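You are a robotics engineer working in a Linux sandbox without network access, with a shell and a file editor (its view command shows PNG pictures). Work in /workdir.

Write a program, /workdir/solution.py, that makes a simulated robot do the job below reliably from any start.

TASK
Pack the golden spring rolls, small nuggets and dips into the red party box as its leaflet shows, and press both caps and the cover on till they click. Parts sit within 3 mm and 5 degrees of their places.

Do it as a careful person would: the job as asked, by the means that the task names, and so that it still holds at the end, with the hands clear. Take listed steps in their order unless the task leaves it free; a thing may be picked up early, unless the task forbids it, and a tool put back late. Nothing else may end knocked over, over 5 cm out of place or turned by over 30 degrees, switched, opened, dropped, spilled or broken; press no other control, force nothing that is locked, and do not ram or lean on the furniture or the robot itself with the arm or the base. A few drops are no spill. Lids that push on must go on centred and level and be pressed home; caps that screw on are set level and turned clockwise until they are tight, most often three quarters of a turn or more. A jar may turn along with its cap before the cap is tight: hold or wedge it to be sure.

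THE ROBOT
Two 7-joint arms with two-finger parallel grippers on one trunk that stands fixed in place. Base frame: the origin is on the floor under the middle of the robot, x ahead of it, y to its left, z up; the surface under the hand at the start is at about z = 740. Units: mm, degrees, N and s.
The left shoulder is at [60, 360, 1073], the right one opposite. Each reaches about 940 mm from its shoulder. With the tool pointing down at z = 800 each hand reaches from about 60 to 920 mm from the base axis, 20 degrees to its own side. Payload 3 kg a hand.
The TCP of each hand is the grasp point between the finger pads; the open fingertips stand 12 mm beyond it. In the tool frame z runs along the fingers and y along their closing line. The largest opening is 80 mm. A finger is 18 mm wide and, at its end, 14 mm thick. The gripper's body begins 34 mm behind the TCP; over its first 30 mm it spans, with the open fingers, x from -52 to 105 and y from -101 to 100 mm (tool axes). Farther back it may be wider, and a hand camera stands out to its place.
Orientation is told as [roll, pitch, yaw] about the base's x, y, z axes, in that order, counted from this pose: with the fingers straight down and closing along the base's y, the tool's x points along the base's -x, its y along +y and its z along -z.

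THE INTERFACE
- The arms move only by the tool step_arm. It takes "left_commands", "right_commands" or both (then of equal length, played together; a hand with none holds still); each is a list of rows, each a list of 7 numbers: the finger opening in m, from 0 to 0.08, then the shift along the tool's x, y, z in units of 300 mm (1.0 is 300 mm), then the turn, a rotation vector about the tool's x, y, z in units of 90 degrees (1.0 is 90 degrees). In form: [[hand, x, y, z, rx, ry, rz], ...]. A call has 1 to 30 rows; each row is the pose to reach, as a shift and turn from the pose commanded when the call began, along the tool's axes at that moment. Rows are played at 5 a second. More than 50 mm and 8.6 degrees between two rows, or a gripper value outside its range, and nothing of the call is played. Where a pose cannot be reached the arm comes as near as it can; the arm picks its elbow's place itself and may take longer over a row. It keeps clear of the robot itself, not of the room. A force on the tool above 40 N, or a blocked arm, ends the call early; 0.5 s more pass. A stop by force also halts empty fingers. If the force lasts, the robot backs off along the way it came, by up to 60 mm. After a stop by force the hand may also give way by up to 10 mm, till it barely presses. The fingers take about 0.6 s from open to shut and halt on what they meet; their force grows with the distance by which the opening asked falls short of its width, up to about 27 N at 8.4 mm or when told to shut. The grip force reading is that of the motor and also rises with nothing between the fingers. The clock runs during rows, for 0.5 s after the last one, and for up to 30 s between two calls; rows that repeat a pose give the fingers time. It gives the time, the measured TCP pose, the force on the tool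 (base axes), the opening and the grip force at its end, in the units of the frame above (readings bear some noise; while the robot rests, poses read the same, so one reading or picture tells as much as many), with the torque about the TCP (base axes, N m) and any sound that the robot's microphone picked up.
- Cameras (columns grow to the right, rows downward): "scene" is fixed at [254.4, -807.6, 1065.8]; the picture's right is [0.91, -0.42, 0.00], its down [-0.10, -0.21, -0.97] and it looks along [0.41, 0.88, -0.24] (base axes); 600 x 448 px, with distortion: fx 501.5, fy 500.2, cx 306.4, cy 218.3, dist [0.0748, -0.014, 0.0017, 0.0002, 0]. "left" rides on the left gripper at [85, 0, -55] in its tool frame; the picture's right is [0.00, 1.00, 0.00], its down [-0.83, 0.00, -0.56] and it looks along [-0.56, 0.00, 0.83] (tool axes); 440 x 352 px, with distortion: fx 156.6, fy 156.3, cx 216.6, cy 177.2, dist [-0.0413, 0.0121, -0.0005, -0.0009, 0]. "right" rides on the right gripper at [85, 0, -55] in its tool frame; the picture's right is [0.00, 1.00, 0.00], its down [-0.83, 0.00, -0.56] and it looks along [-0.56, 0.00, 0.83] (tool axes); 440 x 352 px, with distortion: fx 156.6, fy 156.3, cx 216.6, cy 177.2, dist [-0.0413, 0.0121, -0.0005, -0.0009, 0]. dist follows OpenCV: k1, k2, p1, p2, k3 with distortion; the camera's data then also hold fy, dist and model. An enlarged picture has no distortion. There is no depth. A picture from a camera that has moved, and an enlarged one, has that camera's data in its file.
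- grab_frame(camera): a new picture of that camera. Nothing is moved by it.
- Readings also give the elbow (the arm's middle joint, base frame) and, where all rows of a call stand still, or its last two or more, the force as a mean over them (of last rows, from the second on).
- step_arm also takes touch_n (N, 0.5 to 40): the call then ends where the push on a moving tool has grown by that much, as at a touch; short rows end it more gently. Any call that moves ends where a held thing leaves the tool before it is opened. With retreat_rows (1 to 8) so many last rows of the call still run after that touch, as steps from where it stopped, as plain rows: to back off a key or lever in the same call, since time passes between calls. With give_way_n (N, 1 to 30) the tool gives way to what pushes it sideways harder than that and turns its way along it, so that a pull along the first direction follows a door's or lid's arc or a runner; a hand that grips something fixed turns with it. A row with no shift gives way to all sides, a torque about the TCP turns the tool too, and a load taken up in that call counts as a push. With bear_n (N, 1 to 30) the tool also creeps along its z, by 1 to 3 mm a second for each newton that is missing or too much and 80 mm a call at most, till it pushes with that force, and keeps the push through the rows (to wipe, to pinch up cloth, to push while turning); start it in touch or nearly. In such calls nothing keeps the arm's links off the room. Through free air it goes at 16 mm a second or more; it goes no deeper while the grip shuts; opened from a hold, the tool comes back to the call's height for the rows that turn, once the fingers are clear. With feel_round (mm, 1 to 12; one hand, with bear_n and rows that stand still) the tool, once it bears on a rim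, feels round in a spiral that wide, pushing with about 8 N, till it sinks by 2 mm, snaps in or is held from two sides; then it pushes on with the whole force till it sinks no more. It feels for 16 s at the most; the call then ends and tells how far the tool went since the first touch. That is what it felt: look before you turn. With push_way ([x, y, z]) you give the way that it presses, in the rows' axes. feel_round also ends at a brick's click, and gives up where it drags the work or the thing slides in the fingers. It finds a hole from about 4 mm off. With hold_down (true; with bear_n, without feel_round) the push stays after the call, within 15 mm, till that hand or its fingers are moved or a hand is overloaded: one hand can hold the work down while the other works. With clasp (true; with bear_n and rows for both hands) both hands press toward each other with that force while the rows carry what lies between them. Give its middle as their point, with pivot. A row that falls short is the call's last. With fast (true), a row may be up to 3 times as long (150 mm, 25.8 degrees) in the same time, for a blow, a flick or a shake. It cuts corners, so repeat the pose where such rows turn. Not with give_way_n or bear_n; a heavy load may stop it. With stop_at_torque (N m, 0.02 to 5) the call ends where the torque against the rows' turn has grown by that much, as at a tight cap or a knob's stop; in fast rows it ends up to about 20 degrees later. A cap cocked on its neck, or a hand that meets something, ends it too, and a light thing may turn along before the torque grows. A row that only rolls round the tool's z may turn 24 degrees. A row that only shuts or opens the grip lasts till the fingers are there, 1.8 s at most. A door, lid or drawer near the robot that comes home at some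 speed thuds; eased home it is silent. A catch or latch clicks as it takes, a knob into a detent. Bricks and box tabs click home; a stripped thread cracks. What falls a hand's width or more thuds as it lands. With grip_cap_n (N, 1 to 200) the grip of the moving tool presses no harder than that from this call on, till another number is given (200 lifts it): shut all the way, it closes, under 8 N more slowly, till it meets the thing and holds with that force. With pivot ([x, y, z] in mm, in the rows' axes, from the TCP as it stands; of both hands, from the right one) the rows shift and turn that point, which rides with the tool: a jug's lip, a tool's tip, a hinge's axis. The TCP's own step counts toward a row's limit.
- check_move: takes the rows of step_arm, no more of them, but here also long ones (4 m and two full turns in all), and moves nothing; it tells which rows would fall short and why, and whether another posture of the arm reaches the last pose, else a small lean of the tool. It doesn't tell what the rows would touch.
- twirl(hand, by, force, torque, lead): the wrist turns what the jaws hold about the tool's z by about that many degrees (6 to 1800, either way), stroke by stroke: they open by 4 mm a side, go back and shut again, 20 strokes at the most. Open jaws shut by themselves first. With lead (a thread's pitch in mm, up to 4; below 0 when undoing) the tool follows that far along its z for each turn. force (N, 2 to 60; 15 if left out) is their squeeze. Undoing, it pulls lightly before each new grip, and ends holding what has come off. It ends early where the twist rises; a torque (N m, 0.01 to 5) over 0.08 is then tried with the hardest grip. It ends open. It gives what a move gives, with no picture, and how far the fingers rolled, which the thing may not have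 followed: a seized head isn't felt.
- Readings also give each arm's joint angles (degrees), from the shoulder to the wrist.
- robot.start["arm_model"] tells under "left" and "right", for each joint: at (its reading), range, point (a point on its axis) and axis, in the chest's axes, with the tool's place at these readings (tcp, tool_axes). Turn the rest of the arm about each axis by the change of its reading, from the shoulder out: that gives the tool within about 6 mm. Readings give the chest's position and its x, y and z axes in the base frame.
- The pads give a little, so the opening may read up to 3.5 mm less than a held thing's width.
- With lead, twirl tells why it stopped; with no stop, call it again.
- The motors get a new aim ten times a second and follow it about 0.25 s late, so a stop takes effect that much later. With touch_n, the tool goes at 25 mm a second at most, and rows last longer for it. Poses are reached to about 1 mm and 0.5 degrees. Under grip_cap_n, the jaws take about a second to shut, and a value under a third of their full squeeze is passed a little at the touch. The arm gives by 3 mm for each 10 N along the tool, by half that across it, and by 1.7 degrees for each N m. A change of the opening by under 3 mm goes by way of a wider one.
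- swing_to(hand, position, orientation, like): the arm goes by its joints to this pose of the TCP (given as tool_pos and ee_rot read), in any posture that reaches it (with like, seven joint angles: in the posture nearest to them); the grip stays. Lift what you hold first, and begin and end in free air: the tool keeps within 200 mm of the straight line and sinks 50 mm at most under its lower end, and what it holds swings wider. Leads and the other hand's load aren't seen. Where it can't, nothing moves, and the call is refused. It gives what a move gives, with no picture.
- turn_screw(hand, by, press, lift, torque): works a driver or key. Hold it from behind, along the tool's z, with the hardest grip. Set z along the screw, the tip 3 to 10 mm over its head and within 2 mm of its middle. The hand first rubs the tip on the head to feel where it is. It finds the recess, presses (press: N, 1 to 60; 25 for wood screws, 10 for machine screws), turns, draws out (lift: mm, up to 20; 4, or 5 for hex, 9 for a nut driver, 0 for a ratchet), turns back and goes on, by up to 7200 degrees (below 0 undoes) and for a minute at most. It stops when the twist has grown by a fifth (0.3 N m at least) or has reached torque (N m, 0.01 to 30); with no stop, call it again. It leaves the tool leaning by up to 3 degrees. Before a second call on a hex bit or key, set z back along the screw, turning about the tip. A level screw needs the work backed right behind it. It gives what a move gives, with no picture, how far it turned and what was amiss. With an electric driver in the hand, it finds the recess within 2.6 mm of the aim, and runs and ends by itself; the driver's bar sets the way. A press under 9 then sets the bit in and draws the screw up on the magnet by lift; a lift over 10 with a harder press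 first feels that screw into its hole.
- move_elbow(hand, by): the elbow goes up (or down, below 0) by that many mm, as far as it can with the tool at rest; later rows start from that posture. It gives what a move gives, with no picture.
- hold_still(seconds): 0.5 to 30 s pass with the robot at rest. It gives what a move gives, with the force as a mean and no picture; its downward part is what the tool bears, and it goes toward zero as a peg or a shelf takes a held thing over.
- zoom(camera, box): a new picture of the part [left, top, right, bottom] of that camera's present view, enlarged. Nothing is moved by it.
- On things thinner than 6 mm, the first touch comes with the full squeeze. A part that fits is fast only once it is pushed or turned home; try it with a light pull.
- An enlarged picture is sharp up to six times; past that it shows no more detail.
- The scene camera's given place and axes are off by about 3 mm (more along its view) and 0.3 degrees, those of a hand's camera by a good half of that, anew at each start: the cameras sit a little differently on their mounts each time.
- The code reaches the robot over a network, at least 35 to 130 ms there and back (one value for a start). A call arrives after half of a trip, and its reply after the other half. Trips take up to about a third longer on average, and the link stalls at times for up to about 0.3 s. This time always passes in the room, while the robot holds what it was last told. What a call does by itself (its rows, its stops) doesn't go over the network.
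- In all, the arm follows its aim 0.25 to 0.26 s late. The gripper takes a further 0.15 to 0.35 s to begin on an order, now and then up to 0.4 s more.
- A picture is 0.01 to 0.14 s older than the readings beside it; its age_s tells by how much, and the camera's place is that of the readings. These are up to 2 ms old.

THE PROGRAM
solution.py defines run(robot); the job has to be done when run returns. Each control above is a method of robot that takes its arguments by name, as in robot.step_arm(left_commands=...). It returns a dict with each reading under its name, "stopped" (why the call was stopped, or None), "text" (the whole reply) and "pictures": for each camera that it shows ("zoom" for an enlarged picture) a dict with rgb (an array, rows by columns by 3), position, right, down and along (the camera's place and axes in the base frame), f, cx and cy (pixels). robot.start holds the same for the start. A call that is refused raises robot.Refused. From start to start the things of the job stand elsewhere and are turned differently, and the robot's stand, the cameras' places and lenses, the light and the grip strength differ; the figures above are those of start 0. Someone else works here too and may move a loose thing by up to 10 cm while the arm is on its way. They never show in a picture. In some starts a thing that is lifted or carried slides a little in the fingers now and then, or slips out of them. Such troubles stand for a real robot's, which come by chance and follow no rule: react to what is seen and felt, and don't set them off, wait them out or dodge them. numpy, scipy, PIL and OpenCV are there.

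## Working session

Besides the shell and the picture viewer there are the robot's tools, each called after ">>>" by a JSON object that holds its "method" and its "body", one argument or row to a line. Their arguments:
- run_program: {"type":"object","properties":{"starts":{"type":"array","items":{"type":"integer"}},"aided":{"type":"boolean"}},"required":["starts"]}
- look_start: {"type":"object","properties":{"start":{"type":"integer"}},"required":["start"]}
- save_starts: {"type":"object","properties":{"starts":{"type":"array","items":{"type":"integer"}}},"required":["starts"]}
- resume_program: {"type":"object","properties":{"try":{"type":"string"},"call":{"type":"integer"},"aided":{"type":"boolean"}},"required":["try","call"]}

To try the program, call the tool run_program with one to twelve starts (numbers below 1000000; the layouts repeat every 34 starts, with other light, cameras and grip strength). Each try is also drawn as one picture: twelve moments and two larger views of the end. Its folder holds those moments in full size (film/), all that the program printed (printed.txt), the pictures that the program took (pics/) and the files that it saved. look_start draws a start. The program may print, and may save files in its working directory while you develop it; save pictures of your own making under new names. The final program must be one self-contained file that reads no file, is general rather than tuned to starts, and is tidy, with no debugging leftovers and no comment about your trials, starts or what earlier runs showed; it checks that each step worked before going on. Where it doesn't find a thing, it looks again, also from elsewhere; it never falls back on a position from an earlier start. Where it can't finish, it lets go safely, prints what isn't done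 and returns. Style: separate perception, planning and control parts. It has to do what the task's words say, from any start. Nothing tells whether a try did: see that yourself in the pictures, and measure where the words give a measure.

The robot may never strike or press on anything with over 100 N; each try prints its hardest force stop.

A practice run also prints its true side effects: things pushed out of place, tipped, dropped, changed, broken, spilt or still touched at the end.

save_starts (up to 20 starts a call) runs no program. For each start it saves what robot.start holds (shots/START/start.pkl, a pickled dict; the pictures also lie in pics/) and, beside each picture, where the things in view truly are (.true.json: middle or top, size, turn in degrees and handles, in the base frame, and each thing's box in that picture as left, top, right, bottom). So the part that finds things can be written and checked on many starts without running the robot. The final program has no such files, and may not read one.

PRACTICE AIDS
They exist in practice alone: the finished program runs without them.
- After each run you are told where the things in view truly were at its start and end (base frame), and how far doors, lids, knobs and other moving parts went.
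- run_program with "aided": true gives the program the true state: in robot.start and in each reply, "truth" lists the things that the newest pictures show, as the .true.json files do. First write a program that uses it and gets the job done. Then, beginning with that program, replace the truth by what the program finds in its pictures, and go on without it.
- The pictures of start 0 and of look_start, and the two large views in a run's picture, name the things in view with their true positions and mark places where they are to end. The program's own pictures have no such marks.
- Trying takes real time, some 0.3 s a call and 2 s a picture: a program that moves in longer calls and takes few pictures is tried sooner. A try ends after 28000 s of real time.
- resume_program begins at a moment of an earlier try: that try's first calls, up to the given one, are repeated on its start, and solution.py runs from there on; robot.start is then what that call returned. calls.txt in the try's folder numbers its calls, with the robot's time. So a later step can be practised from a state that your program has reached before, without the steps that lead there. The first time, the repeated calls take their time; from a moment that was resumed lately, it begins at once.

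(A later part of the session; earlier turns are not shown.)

```bash
cd /workdir && cat src/h_pack.py src/dev.py src/x_drop5.py
```

```text
# =====================================================================================
# Control: packing
# =====================================================================================

Hold = namedtuple("Hold", "hand part source offset")  # offset: the part's pose in the tool's frame


class Packer:
    """Takes the parts to their places, one by one, and checks each of them there."""

    def __init__(self, robot):
        self.scout = Scout(robot)
        self.hold = None
        self.vacant = []  # where on the tray food has been taken from
        self.failed = []  # tool poses of grasps that took nothing
        self.flaws = {}  # for a packed place, what is still amiss there

    def holding(self):
        """Whether a part is still between the fingers; one that has slipped out is given up."""
        if self.hold is not None and self.hold.hand.gap < 0.6 * GRIPS[self.hold.part].width:
            log('  LOST', self.hold.hand.gap, p4(self.hold.hand.pose))  # DEV
            self.hold = None
        return self.hold is not None

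    def clicks(self):
        return sum(hand.clicks for hand in self.scout.hands.values())

    def seize(self, part, source, grasp, shape=None):
        """Comes down on a part, grips it and lifts it; tells whether it is in the hand.

        Given its shape, the grasp is checked in a picture, unless the part was found at the same spot before.
        """
        hand, grip, tool = self.scout.hand, GRIPS[part], source @ grasp
        sure = shape is None or any(apart(tool, other) < 3 for other in self.failed)
        short = hand.descend(tool, max(RIM + TIP + 8 - tool[2, 3], 22), opening=grip.opening)
        if short < 3:
            if hand.grip(grip) and (sure or self.scout.is_centred(part, shape, source)):
                self.hold = Hold(hand, part, source, inv(shifted(tool, dz=short)) @ source)
                hand.rise()
                return self.holding()
            hand.fingers(grip.opening)
        log('  PICK FAILED', untwist(inv(tool) @ hand.pose), hand.force)  # DEV
        self.failed.append(tool)
        hand.rise()
        return False

    def pick(self, piece, plan):
        """Measures a part once more from over it and takes it up; tells whether it is in the hand."""
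        part, hand = piece.part, self.scout.use(plan.side)
        over = plan.source @ plan.grasp @ pose(z=-60 - part.size[0] / 6)
        source = self.scout.confirm(piece) if hand.travel(over, opening=80) else None
        if source is None:
            return False
        if not part.period:
            source = pose(*source[:3, 3], yaw_of(plan.source))
        return self.seize(part, source, plan.grasp, piece.shape if part in (RACK, ROLL) else None)

    def hand_over(self, seat):
        """Passes a divider that is held across one end to the other hand, which takes it by its faces."""
        giver, taker = self.hold.hand, self.scout.hands[OTHER[self.hold.hand.side]]
        offer, divider, grasp = plan_handover(giver.side, self.hold.offset)
        if giver.travel(offer) and self.holding():
            divider, tool = giver.pose @ divider, giver.pose @ grasp
            if taker.travel(tool @ pose(z=-70), opening=30) and taker.move(tool, step=4, touch_n=3):
                taker.settle(tool)
                log('  handover', untwist(inv(tool) @ taker.pose), taker.force, giver.force)  # DEV
                if taker.grip(GRIPS[DIVIDER]):
                    self.hold = Hold(taker, DIVIDER, seat, inv(tool) @ divider)
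            log('  handed', self.hold.hand.side, untwist(inv(tool) @ taker.pose), taker.force, giver.force)  # DEV
            idle = giver if self.hold.hand is taker else taker
            idle.fingers(GRIPS[FALLEN].let_go)
            idle.move(idle.aim @ pose(z=-80), step=10)
            idle.park()
        if self.holding():
            self.scout.hand = self.hold.hand
            if self.hold.part is FALLEN:
                self.set_down(self.hold.source)

    def rescue(self, plan):
        """Takes up a part that has gone astray; tells whether it is in a hand and can be set in its place."""
        log('  RESCUE', plan.side, plan.part.name, p4(plan.source @ plan.grasp))  # DEV
        over = shifted(plan.source @ plan.grasp, dz=60)
        if self.scout.use(plan.side).travel(over, opening=80) and self.seize(plan.part, plan.source, plan.grasp):
            if plan.part is FALLEN:
                self.hand_over(plan.goal)
        elif plan.part is FALLEN and self.scout.in_box(plan.source):
            self.drag(plan_shove(plan.source, self.scout.box))
        if not self.holding():
            self.scout.miss(DIVIDER if plan.part is FALLEN else plan.part, plan.source)
        return self.holding()

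    def lower(self, seat, drop=0.0):
        """Brings the held part down on a seat, or to `drop` over it; gives how far short it ended."""
        tool = shifted(seat, dz=drop) @ inv(self.hold.offset)
        return self.hold.hand.descend(tool, RIM + 9 - drop - seat[2, 3], 0 if drop else 4)

    def let_go(self):
        hand, part, self.hold = self.hold.hand, self.hold.part, None
        hand.fingers(GRIPS[part].let_go)
        log('  let go', hand.gap, hand.force)  # DEV
        hand.rise()

    def set_down(self, *spots):
        """Stands the held part down at the first of these poses where nothing is in its way, else at the last."""
        for spot in spots:
            self.hold.hand.travel(at_height(spot @ inv(self.hold.offset), CLEAR))
            if not self.holding() or self.lower(spot) < 10 or not self.holding():
                break
        if self.holding():
            self.let_go()

    def drag(self, stroke, back=None):
        """Sets the fingertips on a part and slides it along under them; tells whether it lay flat.

        A roll that stands high has turned on its side: it is rolled along `back` instead, unless that lifts it more.
        """
        hand, flat = self.scout.use(stroke.side), False
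        level = stroke.start[2, 3] + 1.5
        if hand.travel(shifted(stroke.start, dz=15), opening=stroke.opening):
            if -4 < hand.descend(stroke.start, 15, 6, touch=2) < 10:
                first = hand.wipe(stroke.start)
                flat = back is None or first < level
                log('  drag start', untwist(inv(stroke.start) @ hand.pose), hand.force)  # DEV
                for goal in [stroke.goal] if flat else [shifted(stroke.start, *back * d) for d in range(2, 16, 2)]:
                    if not level < hand.wipe(goal) < first + 0.8:
                        break
                    log('  ROLL BACK', untwist(inv(stroke.start) @ hand.pose), hand.force)  # DEV
                log('  drag end', untwist(inv(stroke.goal) @ hand.pose), hand.force)  # DEV
        hand.rise()
        return flat

    def bring_near(self, piece):
        """Moves a part that lies too far off for an upright grasp nearer; gives the pose where it should be then."""
        part = piece.part
        if self.vacant and part is not COVER:
            self.vacant.append(self.vacant.pop(0))  # the spots take turns, in case one is blocked
            spot = self.vacant[-1] if part in FOOD else pose(*np.median(self.vacant, 0)[:3, 3])
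            plan = plan_fetch(part, piece.pose, spot, self.failed)
            if plan:
                log('  fetch', plan.side, p4(plan.source), p4(plan.goal), untwist(plan.grasp @ DOWN))  # DEV
                if self.pick(piece, plan):
                    self.set_down(plan.goal, self.hold.source)
                return self.scout.hand.pose
        stroke = plan_draw(part, piece.pose)
        log('  draw', stroke.side, p4(stroke.start), p4(stroke.goal), slack(stroke.side, stroke.start))  # DEV
        self.drag(stroke)
        return stroke.goal

    def take(self, place):
        """Finds a part for a place, one that has gone astray first, and takes it up; tells whether it is in a hand."""
        part, seat = place.part, seat_of(place, self.scout.box)
        stray = self.scout.find_stray(part)
        if stray is not None:
            plan = (plan_rescue if part is DIVIDER else partial(plan_transfer, part))(stray, seat, failed=self.failed)
            if plan:
                return self.rescue(plan)
        piece = self.scout.find(part)
        plan = plan_transfer(part, piece.pose, seat_of(place, self.scout.box), failed=self.failed)
        log('plan', plan and (plan.side, p4(plan.source @ plan.grasp), p4(plan.goal @ plan.grasp)))  # DEV
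        if plan is None:
            self.scout.look_around(part, self.bring_near(piece))
        elif not self.pick(piece, plan):
            self.scout.miss(part, piece.pose)
        return self.holding()

    def approach(self, place):
        """Brings the held part over its place; gives its seat as seen from there, or None."""
        scout, part = self.scout, place.part
        DEV['tag'] = 'hover ' + part.name  # DEV
        for from_afar in (part is COVER, True):  # from close by, the cover hides the box
            if from_afar:
                scout.follow_box()
            seat = seat_of(place, scout.box)
            arrived = self.holding() and self.hold.hand.travel(at_height(seat @ inv(self.hold.offset), CLEAR))
            if not self.holding():
                return None
            if arrived and part is CAP:
                seat = scout.see_cup(seat)
                if seat is not None:
                    return seat
            elif arrived and (from_afar or scout.see_box()):
                log('  held', versus(part, self.hold.hand.pose @ self.hold.offset))  # DEV
                return seat_of(place, scout.box)
        return None

    def insert(self, seat, drop):
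        """Lowers the held part into its seat, feeling about where it catches; tells whether it is to be let go.

        A divider that has entered with one end only has turned in the fingers, and needs a new grasp.
        """
        hand, part = self.hold.hand, self.hold.part
        for tap in TAPS:
            clicks = hand.clicks
            short = self.lower(seat @ pose(*tap), drop)
            if not self.holding():
                return False
            if part in LIDS and short < 12:
                hand.press(clicks, 15)
                short = (hand.pose @ self.hold.offset)[2, 3] - seat[2, 3]
            if hand.clicks > clicks or short < (2 if part in LIDS else 30 if part is DIVIDER else 7):
                return True
            log('  CAUGHT', tap, short)  # DEV
        return False

    def put(self, place):
        """Sets the held part in its place, or else back where it was; tells whether it came down at its place."""
        hand, source = self.hold.hand, self.hold.source
        seat = self.approach(place)
        if seat is not None and self.insert(seat, place.drop):
            self.let_go()
            if place.part in FOOD and not self.scout.in_box(source, 60):
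                self.vacant.append(source)
            return True
        log('  PUT FAILED', self.holding(), p4(hand.pose))  # DEV
        if self.holding():
            self.set_down(source)
        elif apart(hand.pose, seat_of(place, self.scout.box)) < 20:
            return True
        self.scout.miss(place.part, hand.pose)
        return False

    def align(self, place, flat=True):
        """Checks the part at a place and slides it true; tells whether it is there.

        A part that is not known to lie flat is felt as well.
        """
        offset, way, slides = self.scout.inspect(place), 0, GRIPS[place.part].stance is not None
        for _ in range(5 if slides else 0):
            if offset is None or (flat and misfit(offset) < 0.5):
                break
            seat, way = seat_of(place, self.scout.box), -way or np.copysign(1, offset[1, 3])
            log('  NUDGE', p4(offset))  # DEV
            stroke = plan_nudge(place.part, seat @ offset, seat)
            flat = self.drag(stroke, way * seat[:2, 1] if place.part is ROLL else None)
            offset = self.scout.inspect(place)
        if offset is None or misfit(offset) > (3 if slides else 1):
            self.scout.miss(place.part, seat_of(place, self.scout.box))
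            return False
        self.flaws.pop(place, None)
        if misfit(offset) > 0.9:
            self.flaws[place] = "lies %.1f mm and %.0f degrees off" % (np.hypot(*offset[:2, 3]), abs(yaw_of(offset)))
        elif not flat:
            self.flaws[place] = "does not lie flat"
        return True

    def press_home(self, place):
        """Presses with the fingertips on a lid that lies in its place but has not clicked."""
        seat = seat_of(place, self.scout.box)
        stroke = plan_nudge(place.part, seat, seat)
        hand, clicks = self.scout.use(stroke.side), self.clicks()
        log('  PRESS HOME')  # DEV
        if hand.travel(shifted(stroke.start, dz=20), opening=0):
            own = hand.clicks
            if hand.descend(stroke.start, 20, 4) < 12:
                hand.press(own, 30)
        hand.rise()
        if self.clicks() == clicks:
            raise Unfinished("the %s did not click" % place.part.name)

    def pack(self, place):
        log('==', place.part.name, place[1:])  # DEV
        for _ in range(10):
            clicks = self.clicks()
            if not (self.take(place) and self.put(place)):
                continue
            if self.align(place, flat=place.part is not ROLL) or (place.part in LIDS and self.clicks() > clicks):
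                if place.part in LIDS and self.clicks() == clicks:
                    self.press_home(place)
                self.scout.packed.append(place)
                return
        raise Unfinished("a %s could not be set in its place" % place.part.name)

    def review(self):
        """Checks once more what later parts may have pushed aside."""
        log('== review')  # DEV
        for place in [place for place in self.scout.packed if place.part in (*FOOD, CAP)]:
            if not self.align(place) and place.part is not CAP:
                self.scout.packed.remove(place)
                self.pack(place)

    def work(self):
        self.scout.find_box()
        for side in ("right", "left"):
            self.scout.calibrate(side)
        for place in LEAFLET:
            if dev_skip(place): continue  # DEV
            if place.part is COVER:
                self.review()
            self.pack(place)

    def stand_back(self):
        """Sets down what is still held and takes both hands away."""
        if self.holding():
            self.set_down(self.hold.source)
        for hand in self.scout.hands.values():
            hand.park()

    def report(self):
        for place in LEAFLET:
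            flaw = self.flaws.get(place) if place in self.scout.packed else "is not packed"
            if flaw:
                print("Not done: the %s at (%.0f, %.0f) in the box %s." % (place.part.name, place.x, place.y, flaw))


def run(robot):
    robot = Spy(robot)  # DEV
    packer = Packer(robot)
    for stage in (packer.work, packer.stand_back):
        try:
            stage()
        except (Unfinished, robot.Refused) as trouble:
            print("Stopped:", trouble)
    packer.report()


# ---- development harness
import pickle as _pk, time as _time
np.set_printoptions(precision=1, suppress=True, linewidth=200)
DEV = dict(n=0, tag='', truth=[], t=0, call=0)
_logf = open('log.txt', 'w')
_jf = open('joints.txt', 'w')
def log(*a):
    print('[%d %.0f]' % (DEV['call'], DEV['t']), *a, file=_logf); _logf.flush()
class Spy:
    def __init__(s, r): s._r = r; s.start = r.start; s.Refused = r.Refused; DEV['truth'] = r.start.get('truth', [])
    def __getattr__(s, n):
        f = getattr(s._r, n)
        def g(**k):
            r = f(**k); DEV['call'] += 1
            DEV['t'] = r.get('t', DEV['t'])
            if r.get('pictures'): DEV['truth'] = r.get('truth', []); DEV['pic'] = list(r['pictures'].values())[0]
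            for sd in ('left', 'right'):
                if sd + '_commands' in k or k.get('hand') == sd:
                    print(DEV['call'], sd, *r[sd + '_joint angles'], *r[sd + '_elbow'], *r[sd + '_tool_pos'], *r[sd + '_ee_rot'], n, file=_jf); _jf.flush()
            if n != 'check_move':
                odd = [l for l in r['text'].split('\n') if not l.startswith(('left_', 'right_', 'chest', 't: ', 'left joints', 'right joints', 'stops so far', 'hardest press', 'taken', 'truth')) and ' times; it has' not in l]
                odd = [o.replace('the force on the tool changed by as much as was asked; the commanded pose', 'TOUCH')[:40 if 'as much as was asked' in o else 220] for o in odd]
                if odd: log('   !', odd)
            return r
        return g
_look = Hand.look
def _look2(self, *a, **k):
    v = _look(self, *a, **k); DEV['n'] += 1; v.name = 'v%03d' % DEV['n']
    pic = {k: x for k, x in DEV['pic'].items() if k != 'rgb'}
    _pk.dump(dict(pic=pic, tool=v.tool, mount=self.mount, gap=v.gap, side=self.side, tag=DEV['tag'], truth=DEV['truth'], call=DEV['call'], balance=self.balance, extra=DEV.pop('extra', None)), open(v.name + '.pkl', 'wb'))
    cv2.imwrite(v.name + '.png', DEV['pic']['rgb'][:, :, ::-1])
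    return v
Hand.look = _look2
def tpose(t): return pose(*t['centre'], t['yaw'])
def truths(name): return [t for t in DEV['truth'] if name in t['name']]
def p4(T): return np.r_[T[:3, 3], yaw_of(T)].round(1)
_NAME = {'roll': 'spring', 'mustard dip': 'mustard', 'chili dip': 'chili', 'box': 'party box'}
def versus(part, T, full=False):
    c = [t for t in truths(_NAME.get(part.name, part.name)) if 'stand' not in t['name']]
    if not c: return 'T?'
    t = min(c, key=lambda t: np.linalg.norm(np.array(t['centre']) - T[:3, 3]))
    e = p4(inv(T) @ shifted(tpose(t), dz=-t['size'][2] / 2) @ pose(yaw=90 * (part in (DIVIDER, RACK)))); e[3] = wrap(e[3], 180) * (part.period > 0)
    return 'T%s t%d' % (e, t['tilt'])
def dev_skip(place): return False


_pack, _travel = Packer.pack, Hand.travel
X = dict(armed=False, rng=None, packer=None)
def _pack2(self, place):
    if X['rng'] is None:
        X['rng'] = r = np.random.default_rng(int(self.scout.box[0, 3] * 100))
        X['which'] = {int(r.integers(3, 7)), int(r.integers(7, 13)), int(r.integers(7, 13)), 15, 16, 17}
    X['packer'] = self; k = LEAFLET.index(place); X['armed'] = k in X['which']; X['which'].discard(k); X['seat'] = seat_of(place, self.scout.box)
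    return _pack(self, place)
def _travel2(h, goal, **o):
    p = X['packer']
    if X['armed'] and p.hold is not None and apart(goal, X['seat']) < 100:
        X['armed'] = False
        path = [h.aim] + route(h.side, h.aim, goal) + [goal] * 3
        n = len(path) - 3; k = int(X['rng'].integers(max(n // 2 - 1, 1) if p.hold.part is not COVER else 1, n)); rows = []
        if k > 14: h.move(*path[1:k - 10], rest=0); path = path[k - 11:]; k = 11
        for i, q in enumerate(path[:k + 3]):
            h.opening = 0 if i < k else GRIPS[p.hold.part].let_go + 3; rows.append(h.row(q))
        h.read(h.robot.step_arm(**{h.side + '_commands': rows})); h.aim = h.pose
        h.fingers(0); log('  TEST DROP row', k, 'of', n, p4(inv(p.scout.box) @ h.pose))
        return False
    return _travel(h, goal, **o)
Packer.pack, Hand.travel = _pack2, _travel2
```

```bash
cd /workdir && ls runs/053_start216 | head; awk '/== cap/{f=1} f' runs/053_start216/log.txt | cut -c1-220 | head -150
```

```text
calls.txt
film
film.png
joints.txt
log.txt
pics
printed.txt
solution.py
v001.pkl
v001.png
[711 1400] == cap (116.9, 42.5, 30, 146, 0.0)
[711 1400] sightings cap [(1.0, 890.5, -266.0), (1.0, 889.0, -129.5)]
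[715 1412]   close cap v137 0.99 [ 889.  -266.7  738.2   -0. ] 1.00 0 T?
[715 1412] plan None
[715 1412]   draw right [ 866.8 -269.2  763.2 -173.6] [ 839.9 -272.2  763.2 -173.6] 66.28031835123147
[723 1432]    ! ['stopped in row 7 (right hand): TOUCH now']
[723 1432]   descend [ 1.6 -0.1 -1.4 -0.3  0.  -0.1] [-0.6 -0.3 -0.3]
[724 1434]   drag start [ 1.3 -0.1 -1.5  0.2  0.5  0.3] [-0.6 -0.3  4.2]
[725 1439]   ROLL BACK [-19.    0.1 -18.4   0.3  -0.3  -0.2] [0.1 0.1 4.2]
[725 1439]   drag end [ 1.7  0.1 -1.1  0.3 -0.3 -0.2] [0.1 0.1 4.2]
[730 1449]   around cap [[861.4, -270.2]]
[732 1451]   close cap v139 1.00 [ 862.  -270.5  738.4   -0. ] 1.00 0 T?
[732 1451] plan None
[732 1451]   fetch right [ 862.  -270.5  738.4 -170. ] [ 622.8 -227.4  744.  -170. ] [ 0.  0. 19.  0. 30.  0.]
[735 1459]   over z 738.5 0.16
[735 1459]   over v140 [ 861.5 -270.5  740.    -0. ] 0.98 T? alone 1.00 [ 0.5 -0.   0.  -0. ]
[741 1469]   descend [-0.3  0.3  0.8 -0.2 -0.   0.2] [-1.1 -0.7  0.5]
[742 1472]   gap 55.3 [-0.2  0.3  0.7]
[751 1487]    ! ['stopped in row 22 (right hand): TOUCH no']
[751 1487]   descend [ 1.7  0.8  0.9  0.2 -0.1  0.1] [ 0.3  0.5 -0.5]
[752 1488]   let go 59.3 [-1.   0.8 -0.5]
[757 1499]   around cap [[624.7, -227.8]]
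[759 1501]   close cap v142 1.00 [ 624.8 -228.   742.1   -0. ] 1.00 0 T?
[759 1501] plan ('right', array([ 624.8, -228. ,  758.1,   20. ]), array([639.1,   4. , 786. ,  63.5]))
[761 1503]   over z 742.4 0.18
[761 1503]   over v143 [ 625.4 -227.8  740.    -0. ] 0.66 T? alone 1.00 [ 2.1  0.7  0.  -0. ]
[766 1513]    ! ['stopped in row 20 (right hand): TOUCH no']
[766 1513]   descend [ 0.5 -0.6 -0.4  0.2  0.   0.2] [ 0.2 -0.2  0.3]
[767 1516]   gap 56.0 [ 0.  -0.2 -0.5]
[771 1527]   TEST DROP row 4 of 7 [116.5  41.1 119.5 146.1]
[771 1527]   LOST 0.2 [637.7   4.3 859.5  63.6]
[771 1527]   PUT FAILED False [637.7   4.3 859.5  63.6]
[773 1530]   box v144 [ 0.3 -0.4  0.  -0.1] 1.00 1.00 [0.9 0.7 0.5] T[-0.  -0.3  0.   0.6] t0
[774 1530]   CHECK v145 [1.5 1.7 0.  0. ] 0.06 0 T?
[778 1541]   box v146 [-0.1 -0.2  0.   0.1] 0.95 0.95 [0.8 0.5 0.4] T[ 0.  -0.1  0.   0.5] t0
[779 1541]   CHECK v147 [-0.6  1.5  0.  -0. ] 0.10 0 T?
[783 1551]   box v148 [-0.4  0.3  0.  -0.1] 1.00 1.00 [0.9 0.8 0.5] T[ 0.4 -0.4  0.   0.6] t0
[784 1551]   CHECK v149 [ 0.2 -0.6  0.  -0. ] 0.10 0 T?
[786 1555]   around cap [[633.1, -87.0]]
[796 1574]   fallen v151 [632.1 -86.9 740.5   0. ] [ -2.2  -0.8 100. ] 0.96 [0.9 1.1 1.9 3.7 5.2 0. ] False
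[796 1574]   fallen v151 [632.1 -86.9 740.5   0. ] [ -2.2  -0.8 100. ] 0.96 [0.9 1.1 1.9 3.7 5.2 0. ] False
[796 1574]   truth []
[798 1577]   close cap v154 1.00 [632.2 -86.8 739.4  -0. ] 0.93 0 T?
[798 1577] plan ('right', array([632.2, -86.8, 755.4,  30. ]), array([638.6,   4. , 786. ,  63.4]))
[800 1580]   over z 739.7 0.19
[800 1580]   over v155 [632.2 -86.8 740.   -0. ] 0.93 T? alone 0.93 [-0.  0.  0. -0.]
[803 1586]    ! ['stopped in row 14 (right hand): TOUCH no']
[803 1586]   descend [ -0.7  -1.3 -21.2  -0.   -0.2  -0.1] [-0.3 -1.7  0. ]
[803 1586]   PICK FAILED [ -0.7  -1.3 -21.2  -0.   -0.2  -0.1] [-0.3 -1.7  0. ]
[807 1591]   around cap [[632.7, -86.3]]
[813 1598]   fallen v157 [632.2 -86.6 739.6   0. ] [ -2.1   0.6 100. ] 0.92 [0.9 0.9 1.7 5.4 6.4 0. ] False
[813 1598]   fallen v157 [632.2 -86.6 739.6  -0. ] [ -2.1   0.6 100. ] 0.92 [0.9 0.9 1.7 5.4 6.4 0. ] False
[813 1598]   fallen v157 [632.2 -86.6 739.6   0.4] [ -2.1   0.6 100. ] 0.92 [0.9 0.9 1.7 5.4 6.4 0. ] False
[813 1598]   truth []
[815 1601]   close cap v160 1.00 [632.2 -87.  739.5  -0. ] 0.93 0 T?
[815 1601] plan ('right', array([632.2, -87. , 755.5,  60. ]), array([638.6,   4. , 786. ,  63.4]))
[817 1604]   over z 740.2 0.19
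[817 1604]   over v161 [632.3 -86.8 740.   -0. ] 0.94 T? alone 0.93 [ 0.1  0.3  0.  -0. ]
[821 1613]    ! ['stopped in row 18 (right hand): TOUCH no']
[821 1613]   descend [-0.   0.7 -8.3  0.1  0.1  0.1] [0.2 0.4 0.4]
[821 1613]   PICK FAILED [-0.   0.7 -8.3  0.1  0.1  0.1] [0.2 0.4 0.4]
[825 1619]   around cap [[632.7, -86.5]]
[831 1625]   fallen v163 [632.1 -86.4 740.2   0. ] [ -0.3   1.5 100. ] 0.92 [0.9 0.9 1.7 5.4 6.4 0. ] False
[831 1625]   fallen v163 [632.1 -86.4 740.2  -0. ] [ -0.3   1.5 100. ] 0.92 [0.9 0.9 1.7 5.4 6.4 0. ] False
[831 1625]   fallen v163 [632.  -86.4 740.2  -1. ] [ -1.2   1.  100. ] 0.93 [1.  0.9 1.7 5.5 6.6 0. ] False
[831 1625]   truth []
[833 1629]   close cap v166 1.00 [632.3 -86.9 739.8  -0. ] 0.93 0 T?
[833 1629] plan ('right', array([632.3, -86.9, 755.8,  -0. ]), array([638.6,   4. , 786. ,  63.4]))
[835 1631]   over z 739.7 0.18
[835 1631]   over v167 [632.2 -86.8 740.   -0. ] 0.93 T? alone 0.94 [-0.1  0.1  0.  -0. ]
[839 1638]    ! ['stopped in row 13 (right hand): TOUCH no']
[839 1638]   descend [ -1.4  -0.5 -23.5  -0.3  -0.1  -0.2] [ 0.  -0.7 -0.4]
[839 1638]   PICK FAILED [ -1.4  -0.5 -23.5  -0.3  -0.1  -0.2] [ 0.  -0.7 -0.4]
[843 1643]   around cap [[632.8, -86.4]]
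[849 1650]   fallen v169 [632.  -86.7 740.1   0. ] [  0.4   2.1 100. ] 0.94 [0.9 0.9 1.7 5.2 6.5 0. ] False
[849 1650]   fallen v169 [632.  -86.7 740.1  -0. ] [  0.4   2.1 100. ] 0.94 [0.9 0.9 1.7 5.2 6.5 0. ] False
[849 1650]   fallen v169 [632.  -86.7 740.1  -0.2] [ -0.3   1.7 100. ] 0.94 [1.  0.9 1.7 5.3 6.5 0. ] False
[849 1650]   truth []
[851 1653]   close cap v172 1.00 [632.3 -86.9 739.8  -0. ] 0.93 0 T?
[851 1653] plan ('left', array([632.3, -86.9, 755.8, -90. ]), array([ 638.6,    4. ,  786. , -116.6]))
[855 1663]   over z 740.1 0.20
[855 1663]   over v173 [632.5 -86.9 740.   -0. ] 0.96 T? alone 1.00 [ 0.2 -0.   0.  -0. ]
[864 1678]   descend [-0.   0.   0.1  0.3  0.1 -0. ] [-0.7 -0.8  0.2]
[865 1680]   gap 56.1 [-0.4 -0.6 -0.6]
[869 1685]   cup v174 [  0.5  -0.7 -26.   -0. ] 1.00
[871 1690]    ! ['stopped in row 11 (left hand): TOUCH now']
[871 1690]   descend [ 0.5  0.2 -5.9 -0.  -0.1 -0.1] [-0.3 -0.4  0.6]
[872 1691]     press [640.    4.6 791.6] [0.5 0.  2.8]
[873 1692]     press [640.2   4.4 791.5] [0.5 0.5 3.8]
[874 1693]     press [640.    4.  791.5] [0.1 0.3 6.3]
[875 1694]     press [640.5   3.5 791.3] [-0.2  0.6  7.4]
[876 1696]     press [640.3   3.3 791.3] [0.8 0.5 9. ]
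[877 1697]     press [640.6   3.2 790.6] [-1.2  0.1 10.3]
[878 1698]     press [641.1   3.1 789.6] [-1.2  0.6 10.5]
[879 1699]     press [640.7   3.3 788.7] [-0.5 -0.9 10.1]
[880 1700]     press [640.4   3.4 787.8] [0.7 1.3 9.2]
[881 1701]     press [640.4   3.1 786.9] [-1.   0.2  9.3]
[882 1703]     press [640.4   3.3 785.9] [-2.1  1.9 12.9]
[883 1704]     press [640.5   3.1 785.9] [-1.4  1.4 13.9]
[884 1706]     press [640.5   2.9 785.9] [-3.5  1.7 14. ]
[885 1707]     press [640.6   2.8 785.8] [-4.3  1.6 16.8]
[886 1709]   let go 58.7 [0.4 0.1 0.1]
[890 1716]   box v175 [ 0.1  0.6  0.  -0. ] 1.00 1.00 [0.9 0.7 0.5] T[0.4 0.1 0.  0.6] t0
[891 1716]   CHECK v176 [  1.4  -1.3   0.  -63.4] 0.45 1 T?
[893 1720]   box v177 [-0.1 -0.4  0.   0.1] 0.97 0.97 [0.7 0.5 0.3] T[0.5 0.5 0.  0.5] t0
[894 1720]   CHECK v178 [  0.7  -0.2   0.  -63.5] 0.46 1 T?
[898 1730]   box v179 [ 0.4  0.   0.  -0.1] 1.00 1.00 [0.9 0.8 0.5] T[0.1 0.5 0.  0.5] t0
[899 1730]   CHECK v180 [ 0.3 -0.   0.  -0. ] 0.47 1 T?
[901 1734]   around cap []
[911 1753]   fallen v182 [639.9   3.4 777.1   0. ] [ 4.8 -0.3 99.9] 0.92 [0.9 0.8 1.6 5.1 6.8 0. ] True
[911 1753]   fallen v182 [639.9   3.4 777.1  -0. ] [ 4.8 -0.3 99.9] 0.92 [0.9 0.8 1.6 5.1 6.8 0. ] True
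[911 1753]   fallen v182 [639.9   3.4 777.1   0. ] [ 4.8 -0.3 99.9] 0.92 [0.9 0.8 1.6 5.1 6.8 0. ] True
[911 1753]   truth []
[911 1753]   RESCUE right cap [639.1   3.5 793.   40. ]
[918 1765]    ! ['stopped in row 6 (right hand): TOUCH now']
[918 1765]   descend [ -0.   -0.9 -10.6  -0.2  -0.2   0. ] [-0.2  0.  -0.5]
[918 1765]   PICK FAILED [ -0.   -0.9 -10.6  -0.2  -0.2   0. ] [-0.2  0.  -0.5]
[922 1770]   around cap []
[932 1789]   fallen v186 [639.8   3.2 777.6  -0. ] [ 4.4 -0.9 99.9] 0.95 [0.9 0.8 1.5 4.8 6.6 0. ] True
[932 1789]   fallen v186 [639.8   3.2 777.6  -0. ] [ 4.4 -0.9 99.9] 0.95 [0.9 0.8 1.5 4.8 6.6 0. ] True
[932 1789]   fallen v186 [639.8   3.2 777.6  -0. ] [ 4.4 -0.9 99.9] 0.95 [0.9 0.8 1.5 4.8 6.6 0. ] True
[932 1789]   truth []
[932 1789]   RESCUE right cap [639.1   3.4 793.6  70. ]
[939 1802]    ! ['stopped in row 7 (right hand): TOUCH now']
[939 1802]   descend [-0.4 -1.2 -8.4  0.4 -0.4 -0.1] [0.3 1.3 0.2]
[939 1802]   PICK FAILED [-0.4 -1.2 -8.4  0.4 -0.4 -0.1] [0.3 1.3 0.2]
[943 1808]   around cap []
[953 1827]   fallen v190 [640.1   3.6 777.7   0. ] [ 3.7  1.2 99.9] 0.91 [0.9 0.8 1.5 4.8 6.5 0. ] True
[953 1827]   fallen v190 [640.1   3.6 777.7   0. ] [ 3.7  1.2 99.9] 0.91 [0.9 0.8 1.5 4.8 6.5 0. ] True
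[953 1827]   fallen v190 [640.1   3.6 777.7   0. ] [ 3.7  1.2 99.9] 0.91 [0.9 0.8 1.5 4.8 6.5 0. ] True
[953 1827]   truth []
[953 1827]   RESCUE right cap [639.5   3.4 793.7  10. ]
[960 1838]    ! ['stopped in row 6 (right hand): TOUCH now']
[960 1838]   descend [ -1.4  -0.4 -11.1  -0.    0.2  -0. ] [ 0.   0.3 -0.2]
[960 1838]   PICK FAILED [ -1.4  -0.4 -11.1  -0.    0.2  -0. ] [ 0.   0.3 -0.2]
[964 1842]   around cap []
```

```bash
cd /workdir && python3 -c "
import cv2, numpy as np
r='runs/053_start216/'
ims=[cv2.resize(cv2.imread(r+n+'.png'),(550,440)) for n in ('v142','v172','v176','v182')]
cv2.imwrite('o.png', np.vstack([np.hstack(ims[:2]),np.hstack(ims[2:])]))
"; grep -n "40 N\|force on the tool" runs/053_start218/log.txt | grep -v TOUCH | head; grep -n "above\|blocked" runs/053_start218/log.txt | head
```

```text
250:[550 1078]    ! ['stopped in row 19 (right hand): the force on the tool passed its limit at 40 N (the readings are from after the stop); the commanded pose is now the measured one']
```

View /workdir/o.png

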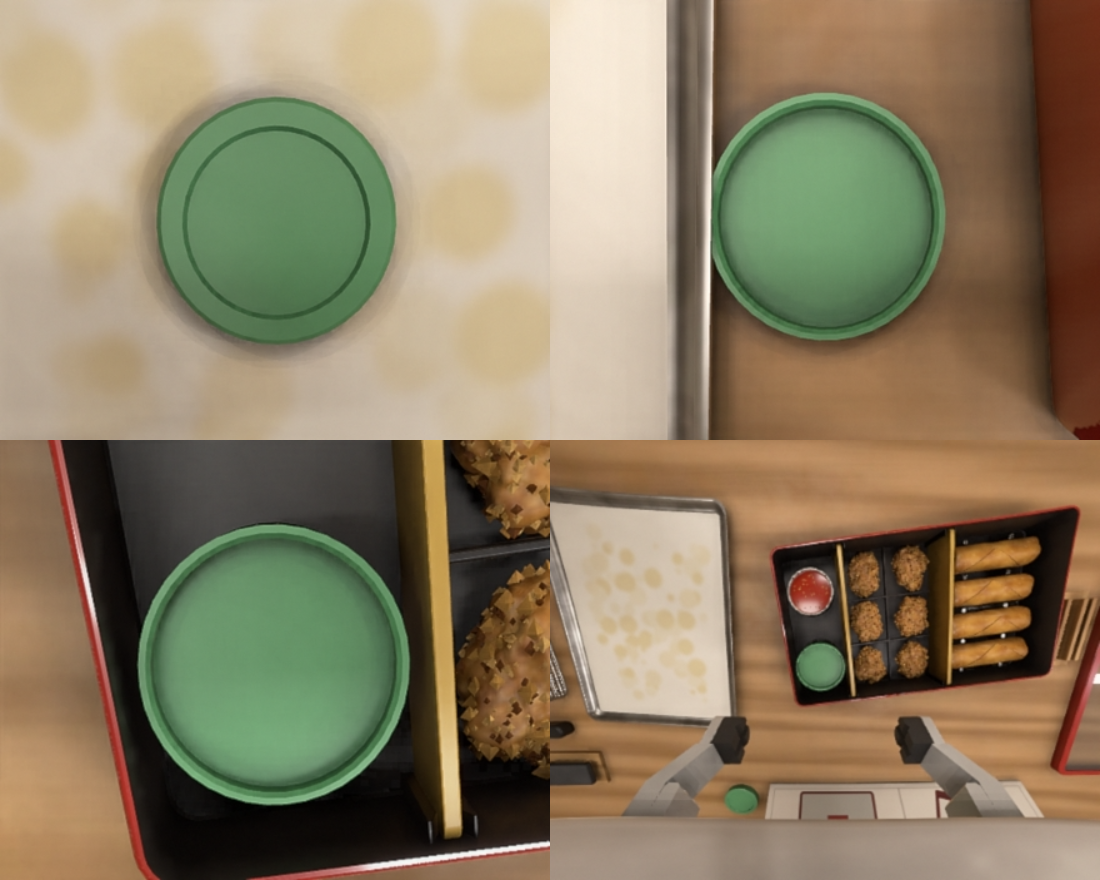

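```bash
cd /workdir && sed -n 232,262p runs/053_start218/log.txt | cut -c1-200; cat src/x_drop4.py; cat chk.sh dl.sh; cat lib.py | head -60
```

```text
[500 988]   drag start [ 0.2  0.5 -0.2  0.2 -0.3  0. ] [-1.6 -0.2  3.9]
[501 990]   drag end [ 0.  -0.2 -0.1  0.1  0.   0. ] [0.7 1.  4.7]
[507 1001]   box v106 [0.1 0.  0.  0. ] 0.91 0.91 [0.9 0.7 0.4] T[-0.3 -0.1  0.   0.3] t0
[508 1001]   CHECK v107 [-0.7 -0.5  0.   1. ] 0.82 1 T[-0.2 -0.9 -0.5  1.3] t0
[508 1001] == nugget (52.6, 56.7, 4, 90, 37)
[512 1013]   close nugget v108 0.86 [ 704.4 -301.3  743.5   -6. ] 0.86 10 T[-0.5  0.3  0.   0. ] t0
[512 1013] plan ('right', array([ 704.4, -301.3,  763. ,   -6. ]), array([632.6,  41.1, 763.5,   6.7]))
[514 1016]   over z 742.7 0.22
[514 1016]   over v109 [ 704.  -301.2  744.    -6.6] 0.78 T[-0.   0.2 -0.5  0.6] t0 alone 0.81 [-0.6  0.   0.  -0.5]
[524 1032]   descend [ 0.4 -0.   0.2  0.   0.  -0. ] [ 0.   1.3 -0.7]
[525 1034]   gap 37.4 [-0.9 -0.4  1.3]
[529 1039]   box v110 [ 0.4  0.6  0.  -0.2] 0.91 0.91 [1.1 1.  0.6] T[-0.6 -0.7  0.   0.5] t0
[529 1039]   held T[ 0.9 -0.5 -0.2  1.4] t0
[539 1051]   descend [-0.  -0.9  0.2 -0.2  0.1 -0.2] [0.2 0.  0.1]
[540 1053]   let go 45.6 [-0.3 -0.4 -0.5]
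[546 1064]   box v111 [-0.7 -0.7  0.   0.2] 0.99 0.99 [0.8 0.7 0.4] T[ 0.1 -0.   0.   0.3] t0
[547 1064]   CHECK v112 [  4.9 -24.    0.  -13.2] 0.50 1 T[ 2.5 16.3  4.5 46.3] t162
[547 1064]   NUDGE [  4.9 -24.    0.  -13.2]
[550 1078]    ! ['stopped in row 19 (right hand): the force on the tool passed its limit at 40 N (the readings are from after the stop); the commanded pose is now the measured one']
[556 1090]   box v113 [ 0.2 -0.2  0.  -0.1] 1.00 1.00 [0.8 0.7 0.4] T[-0.1  0.2  0.   0.4] t0
[557 1090]   CHECK v114 [-3.6 -4.5  0.  -2.8] 0.49 0 T[ 2.7 16.7  4.5 45.4] t162
[559 1095]   box v115 [ 0.3 -0.2  0.  -0. ] 0.96 0.96 [0.8 0.5 0.4] T[-0.4  0.5  0.   0.4] t0
[560 1095]   CHECK v116 [ -5.5  -4.4   0.  -24.9] 0.52 0 T[ 3.  17.   4.5 45.4] t162
[564 1106]   box v117 [ 0.2  0.1  0.  -0.1] 1.00 1.00 [1.  0.6 0.4] T[-0.6  0.4  0.   0.5] t0
[565 1106]   CHECK v118 [ 4.2 17.6  0.  41. ] 0.62 1 T[ 2.9 17.2  4.5 45.5] t162
[565 1106]   NUDGE [ 4.2 17.6  0.  41. ]
[574 1130]    ! ['stopped in row 5 (left hand): TOUCH now ']
[574 1130]   descend [-0.5  0.3 -8.8 -0.4  0.2 -0. ] [-0.1 -0.1 -0.4]
[575 1132]   drag start [-0.1  0.1 -8.6  0.   0.  -0. ] [-2.8  0.7  4.5]
[576 1137]   ROLL BACK [ -9.7 -15.   -3.5   0.   -0.1  41.3] [0.5 0.3 4. ]
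[576 1137]   drag end [ 0.4 -0.7 -3.5  0.  -0.1  0.2] [0.5 0.3 4. ]


def run(robot):
    robot = Spy(robot)
    rng = np.random.default_rng(int(abs(robot.start['left_tool_pos'][0]) * 10) + 3)
    p = Packer(robot); s = p.scout
    s.find_box()
    for side in ("right", "left"): s.calibrate(side)
    place = LEAFLET[-1]
    if not any(p.take(place) for _ in range(4)): return
    h = p.hold.hand
    goal = sight(s.box[:3, 3], 0, 330, 8, 10) if rng.random() < 0.4 else at_height(seat_of(place, s.box) @ inv(p.hold.offset), CLEAR)
    path = [h.aim] + route(h.side, h.aim, goal) + [goal] * 3
    k = int(rng.integers(2, len(path) - 3)); rows = []
    for i, q in enumerate(path[:k + 3]):
        h.opening = 0 if i < k else 30; rows.append(h.row(q))
    h.read(h.robot.step_arm(**{h.side + '_commands': rows})); h.aim = h.pose
    h.fingers(0); log('  TEST DROP row', k, 'of', len(path), p4(h.pose), 'box', p4(s.box))
    lost = h.pose @ p.hold.offset; p.hold = None
    middle = np.r_[lost[:2, 3], TABLE + 25]
    DEV['tag'] = 'fallen'
    for step in ((-60, 0, 0), (40, 90, 0), (40, -90, 0)):
        if s.face(middle + step, 280):
            DEV['extra'] = dict(lost=lost, box=s.box); s.hand.look()
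    p.stand_back()
#!/bin/bash
for r in /workdir/runs/$1*; do echo "## $r"; head -5 $r/printed.txt; grep -E "CAUGHT|LOST|FAILED|SURVEY|PRESS|reach|left the|thud|blocked|40 N" $r/log.txt | grep -v '^\[2 0\]' | cut -c1-150 | head -12
echo "snaps $(grep -c 'heard: snap' $r/log.txt) follows $(grep -c 'follow box' $r/log.txt) nudges $(grep -c NUDGE $r/log.txt) askew $(grep -c ASKEW $r/log.txt) draws $(grep -c '  draw' $r/log.txt) fetches $(grep -c '  fetch' $r/log.txt) arounds $(grep -c '  around' $r/log.txt)"
sed -n '/== review/,$p' $r/log.txt | python3 -c "
import sys,re,numpy as np
L=[l for l in sys.stdin if 'CHECK' in l or 'NUDGE' in l]; L=[l for l,n in zip(L,L[1:]+['']) if 'CHECK' in l and 'NUDGE' not in n]
v=lambda s: [float(x) for x in re.findall(r'-?\d+\.?\d*',s)]
M=[re.search(r'v\d+ (\[.*?\]) (\S+) \d (?:T(\[.*?\]) t(\d+))?',l) for l in L]
if M:
  print('seen: max %.1f mm, min support %.2f'%(max(np.hypot(*v(m[1])[:2]) for m in M),min(float(m[2]) for m in M)),end=' ')
  T=[(np.hypot(*v(m[3])[:2]),abs(v(m[3])[3]),int(m[4])) for m in M if m[3] and np.hypot(*v(m[3])[:2])<15]
  print('true: max',np.max(T,0).round(1) if T else '')
"
done
#!/bin/bash
sed -n '/TEST DROP/,$p' runs/$1/log.txt | grep -E "TEST|fallen|truth|RESCUE|handed|gap|CAUGHT|FAILED|CHECK|held|40 N|reach|descend|SURVEY|==|follow|  box" | awk '/  fallen /{ if ($0 !~ /\] (0\.[6-9][0-9]|1\.00) \[/) next; c++; if(c>1) next} !/  fallen /{c=0} {print}' | sed 's/  */ /g' | cut -c1-${3:-150} | head -${2:-40}
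import pickle, glob, sys, os, json
for f in sorted(glob.glob('/workdir/src/[a-e]_*.py')): exec(compile(open(f).read(), f, 'exec'))
np.set_printoptions(precision=2, suppress=True, linewidth=200)
def lv(name, mount=None):
    d = pickle.load(open(name + '.pkl', 'rb')); pic = dict(d['pic']); pic['rgb'] = cv2.imread(name + '.png')[:, :, ::-1]
    v = View(pic, d['tool'], d['mount'] if mount is None else mount, d['gap'], d['balance'] if 'balance' in d else bal(os.path.dirname(name), d['side'])); v.d = d; v.name = name; v.raw = pic['rgb'].copy(); return v
_B = {}
def bal(run, side):
    if (run, side) not in _B:
        for f in sorted(glob.glob(run + '/v*.pkl')):
            if pickle.load(open(f, 'rb'))['side'] == side: _B[run, side] = white_balance(cv2.imread(f[:-4] + '.png')[:, :, ::-1]); break
    return _B[run, side]
def wr(f, im): cv2.imwrite(f, np.ascontiguousarray(np.clip(im, 0, 255).astype(np.uint8)[:, :, ::-1]))
def ortho(v, T, ur, vr, s):
    us = np.arange(ur[0], ur[1], 1 / s); vs = np.arange(vr[1], vr[0], -1 / s)
    U, V = np.meshgrid(us, vs); P = apply(T, np.stack([U, V, 0 * U], -1))
    uv = v.project(P).astype(np.float32)
    return cv2.remap(v.raw, uv[..., 0], uv[..., 1], cv2.INTER_CUBIC)
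def gridded(im, ur, vr, s, step=10):
    import tools; return tools.grid(np.clip(im, 0, 255).astype(np.uint8), ur, vr, s, step)
def tpose(t): return pose(*t['centre'], t['yaw'])
def p4(T): return np.r_[T[:3, 3], yaw_of(T)].round(1)
def tile(ims, cols):
    h = max(i.shape[0] for i in ims); w = max(i.shape[1] for i in ims); rows = (len(ims) + cols - 1) // cols
    M = np.zeros((rows * h, cols * w, 3), np.uint8)
    for k, i in enumerate(ims): M[(k // cols) * h:(k // cols) * h + i.shape[0], (k % cols) * w:(k % cols) * w + i.shape[1]] = np.clip(i, 0, 255)
    return M
def views(run, tag=None, side=None, mounts=None):
    out = []
    for f in sorted(glob.glob('/workdir/runs/%s/v*.pkl' % run)):
        d = pickle.load(open(f, 'rb'))
        if (tag is None or d['tag'] == tag or (tag.endswith('*') and d['tag'].startswith(tag[:-1]))) and side in (None, d['side']): out.append(lv(f[:-4], mounts[d['side']] if mounts else None))
    return out
R10 = ['010_start%d' % s for s in (35, 36, 38, 41, 45, 48, 49, 51)]
def near_truth(v, name, p=None):
    c = [t for t in v.d['truth'] if name in t['name']]
    if p is None:
        ray = v.camera[:3, :3] @ np.r_[(np.array(v.rgb.shape[1::-1]) / 2 - v.centre) / v.f, 1]; p = v.eye + ray * (755 - v.eye[2]) / ray[2]
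    return min(c, key=lambda t: np.hypot(*(np.array(t['centre']) - p)[:2])) if c else None
MM = pickle.load(open('/workdir/mounts.pkl', 'rb'))
def overlay(v, shape, T, s=2, col=(0, 255, 255)):
    im = cv2.resize(v.raw, None, fx=s, fy=s, interpolation=cv2.INTER_CUBIC)
    for e in shape(apply(inv(T), v.eye)):
        for u in edge_in(v, e, T)[1]: cv2.circle(im, tuple(np.rint((u + .5) * s - .5).astype(int).tolist()), 1, col, -1)
    return im
```

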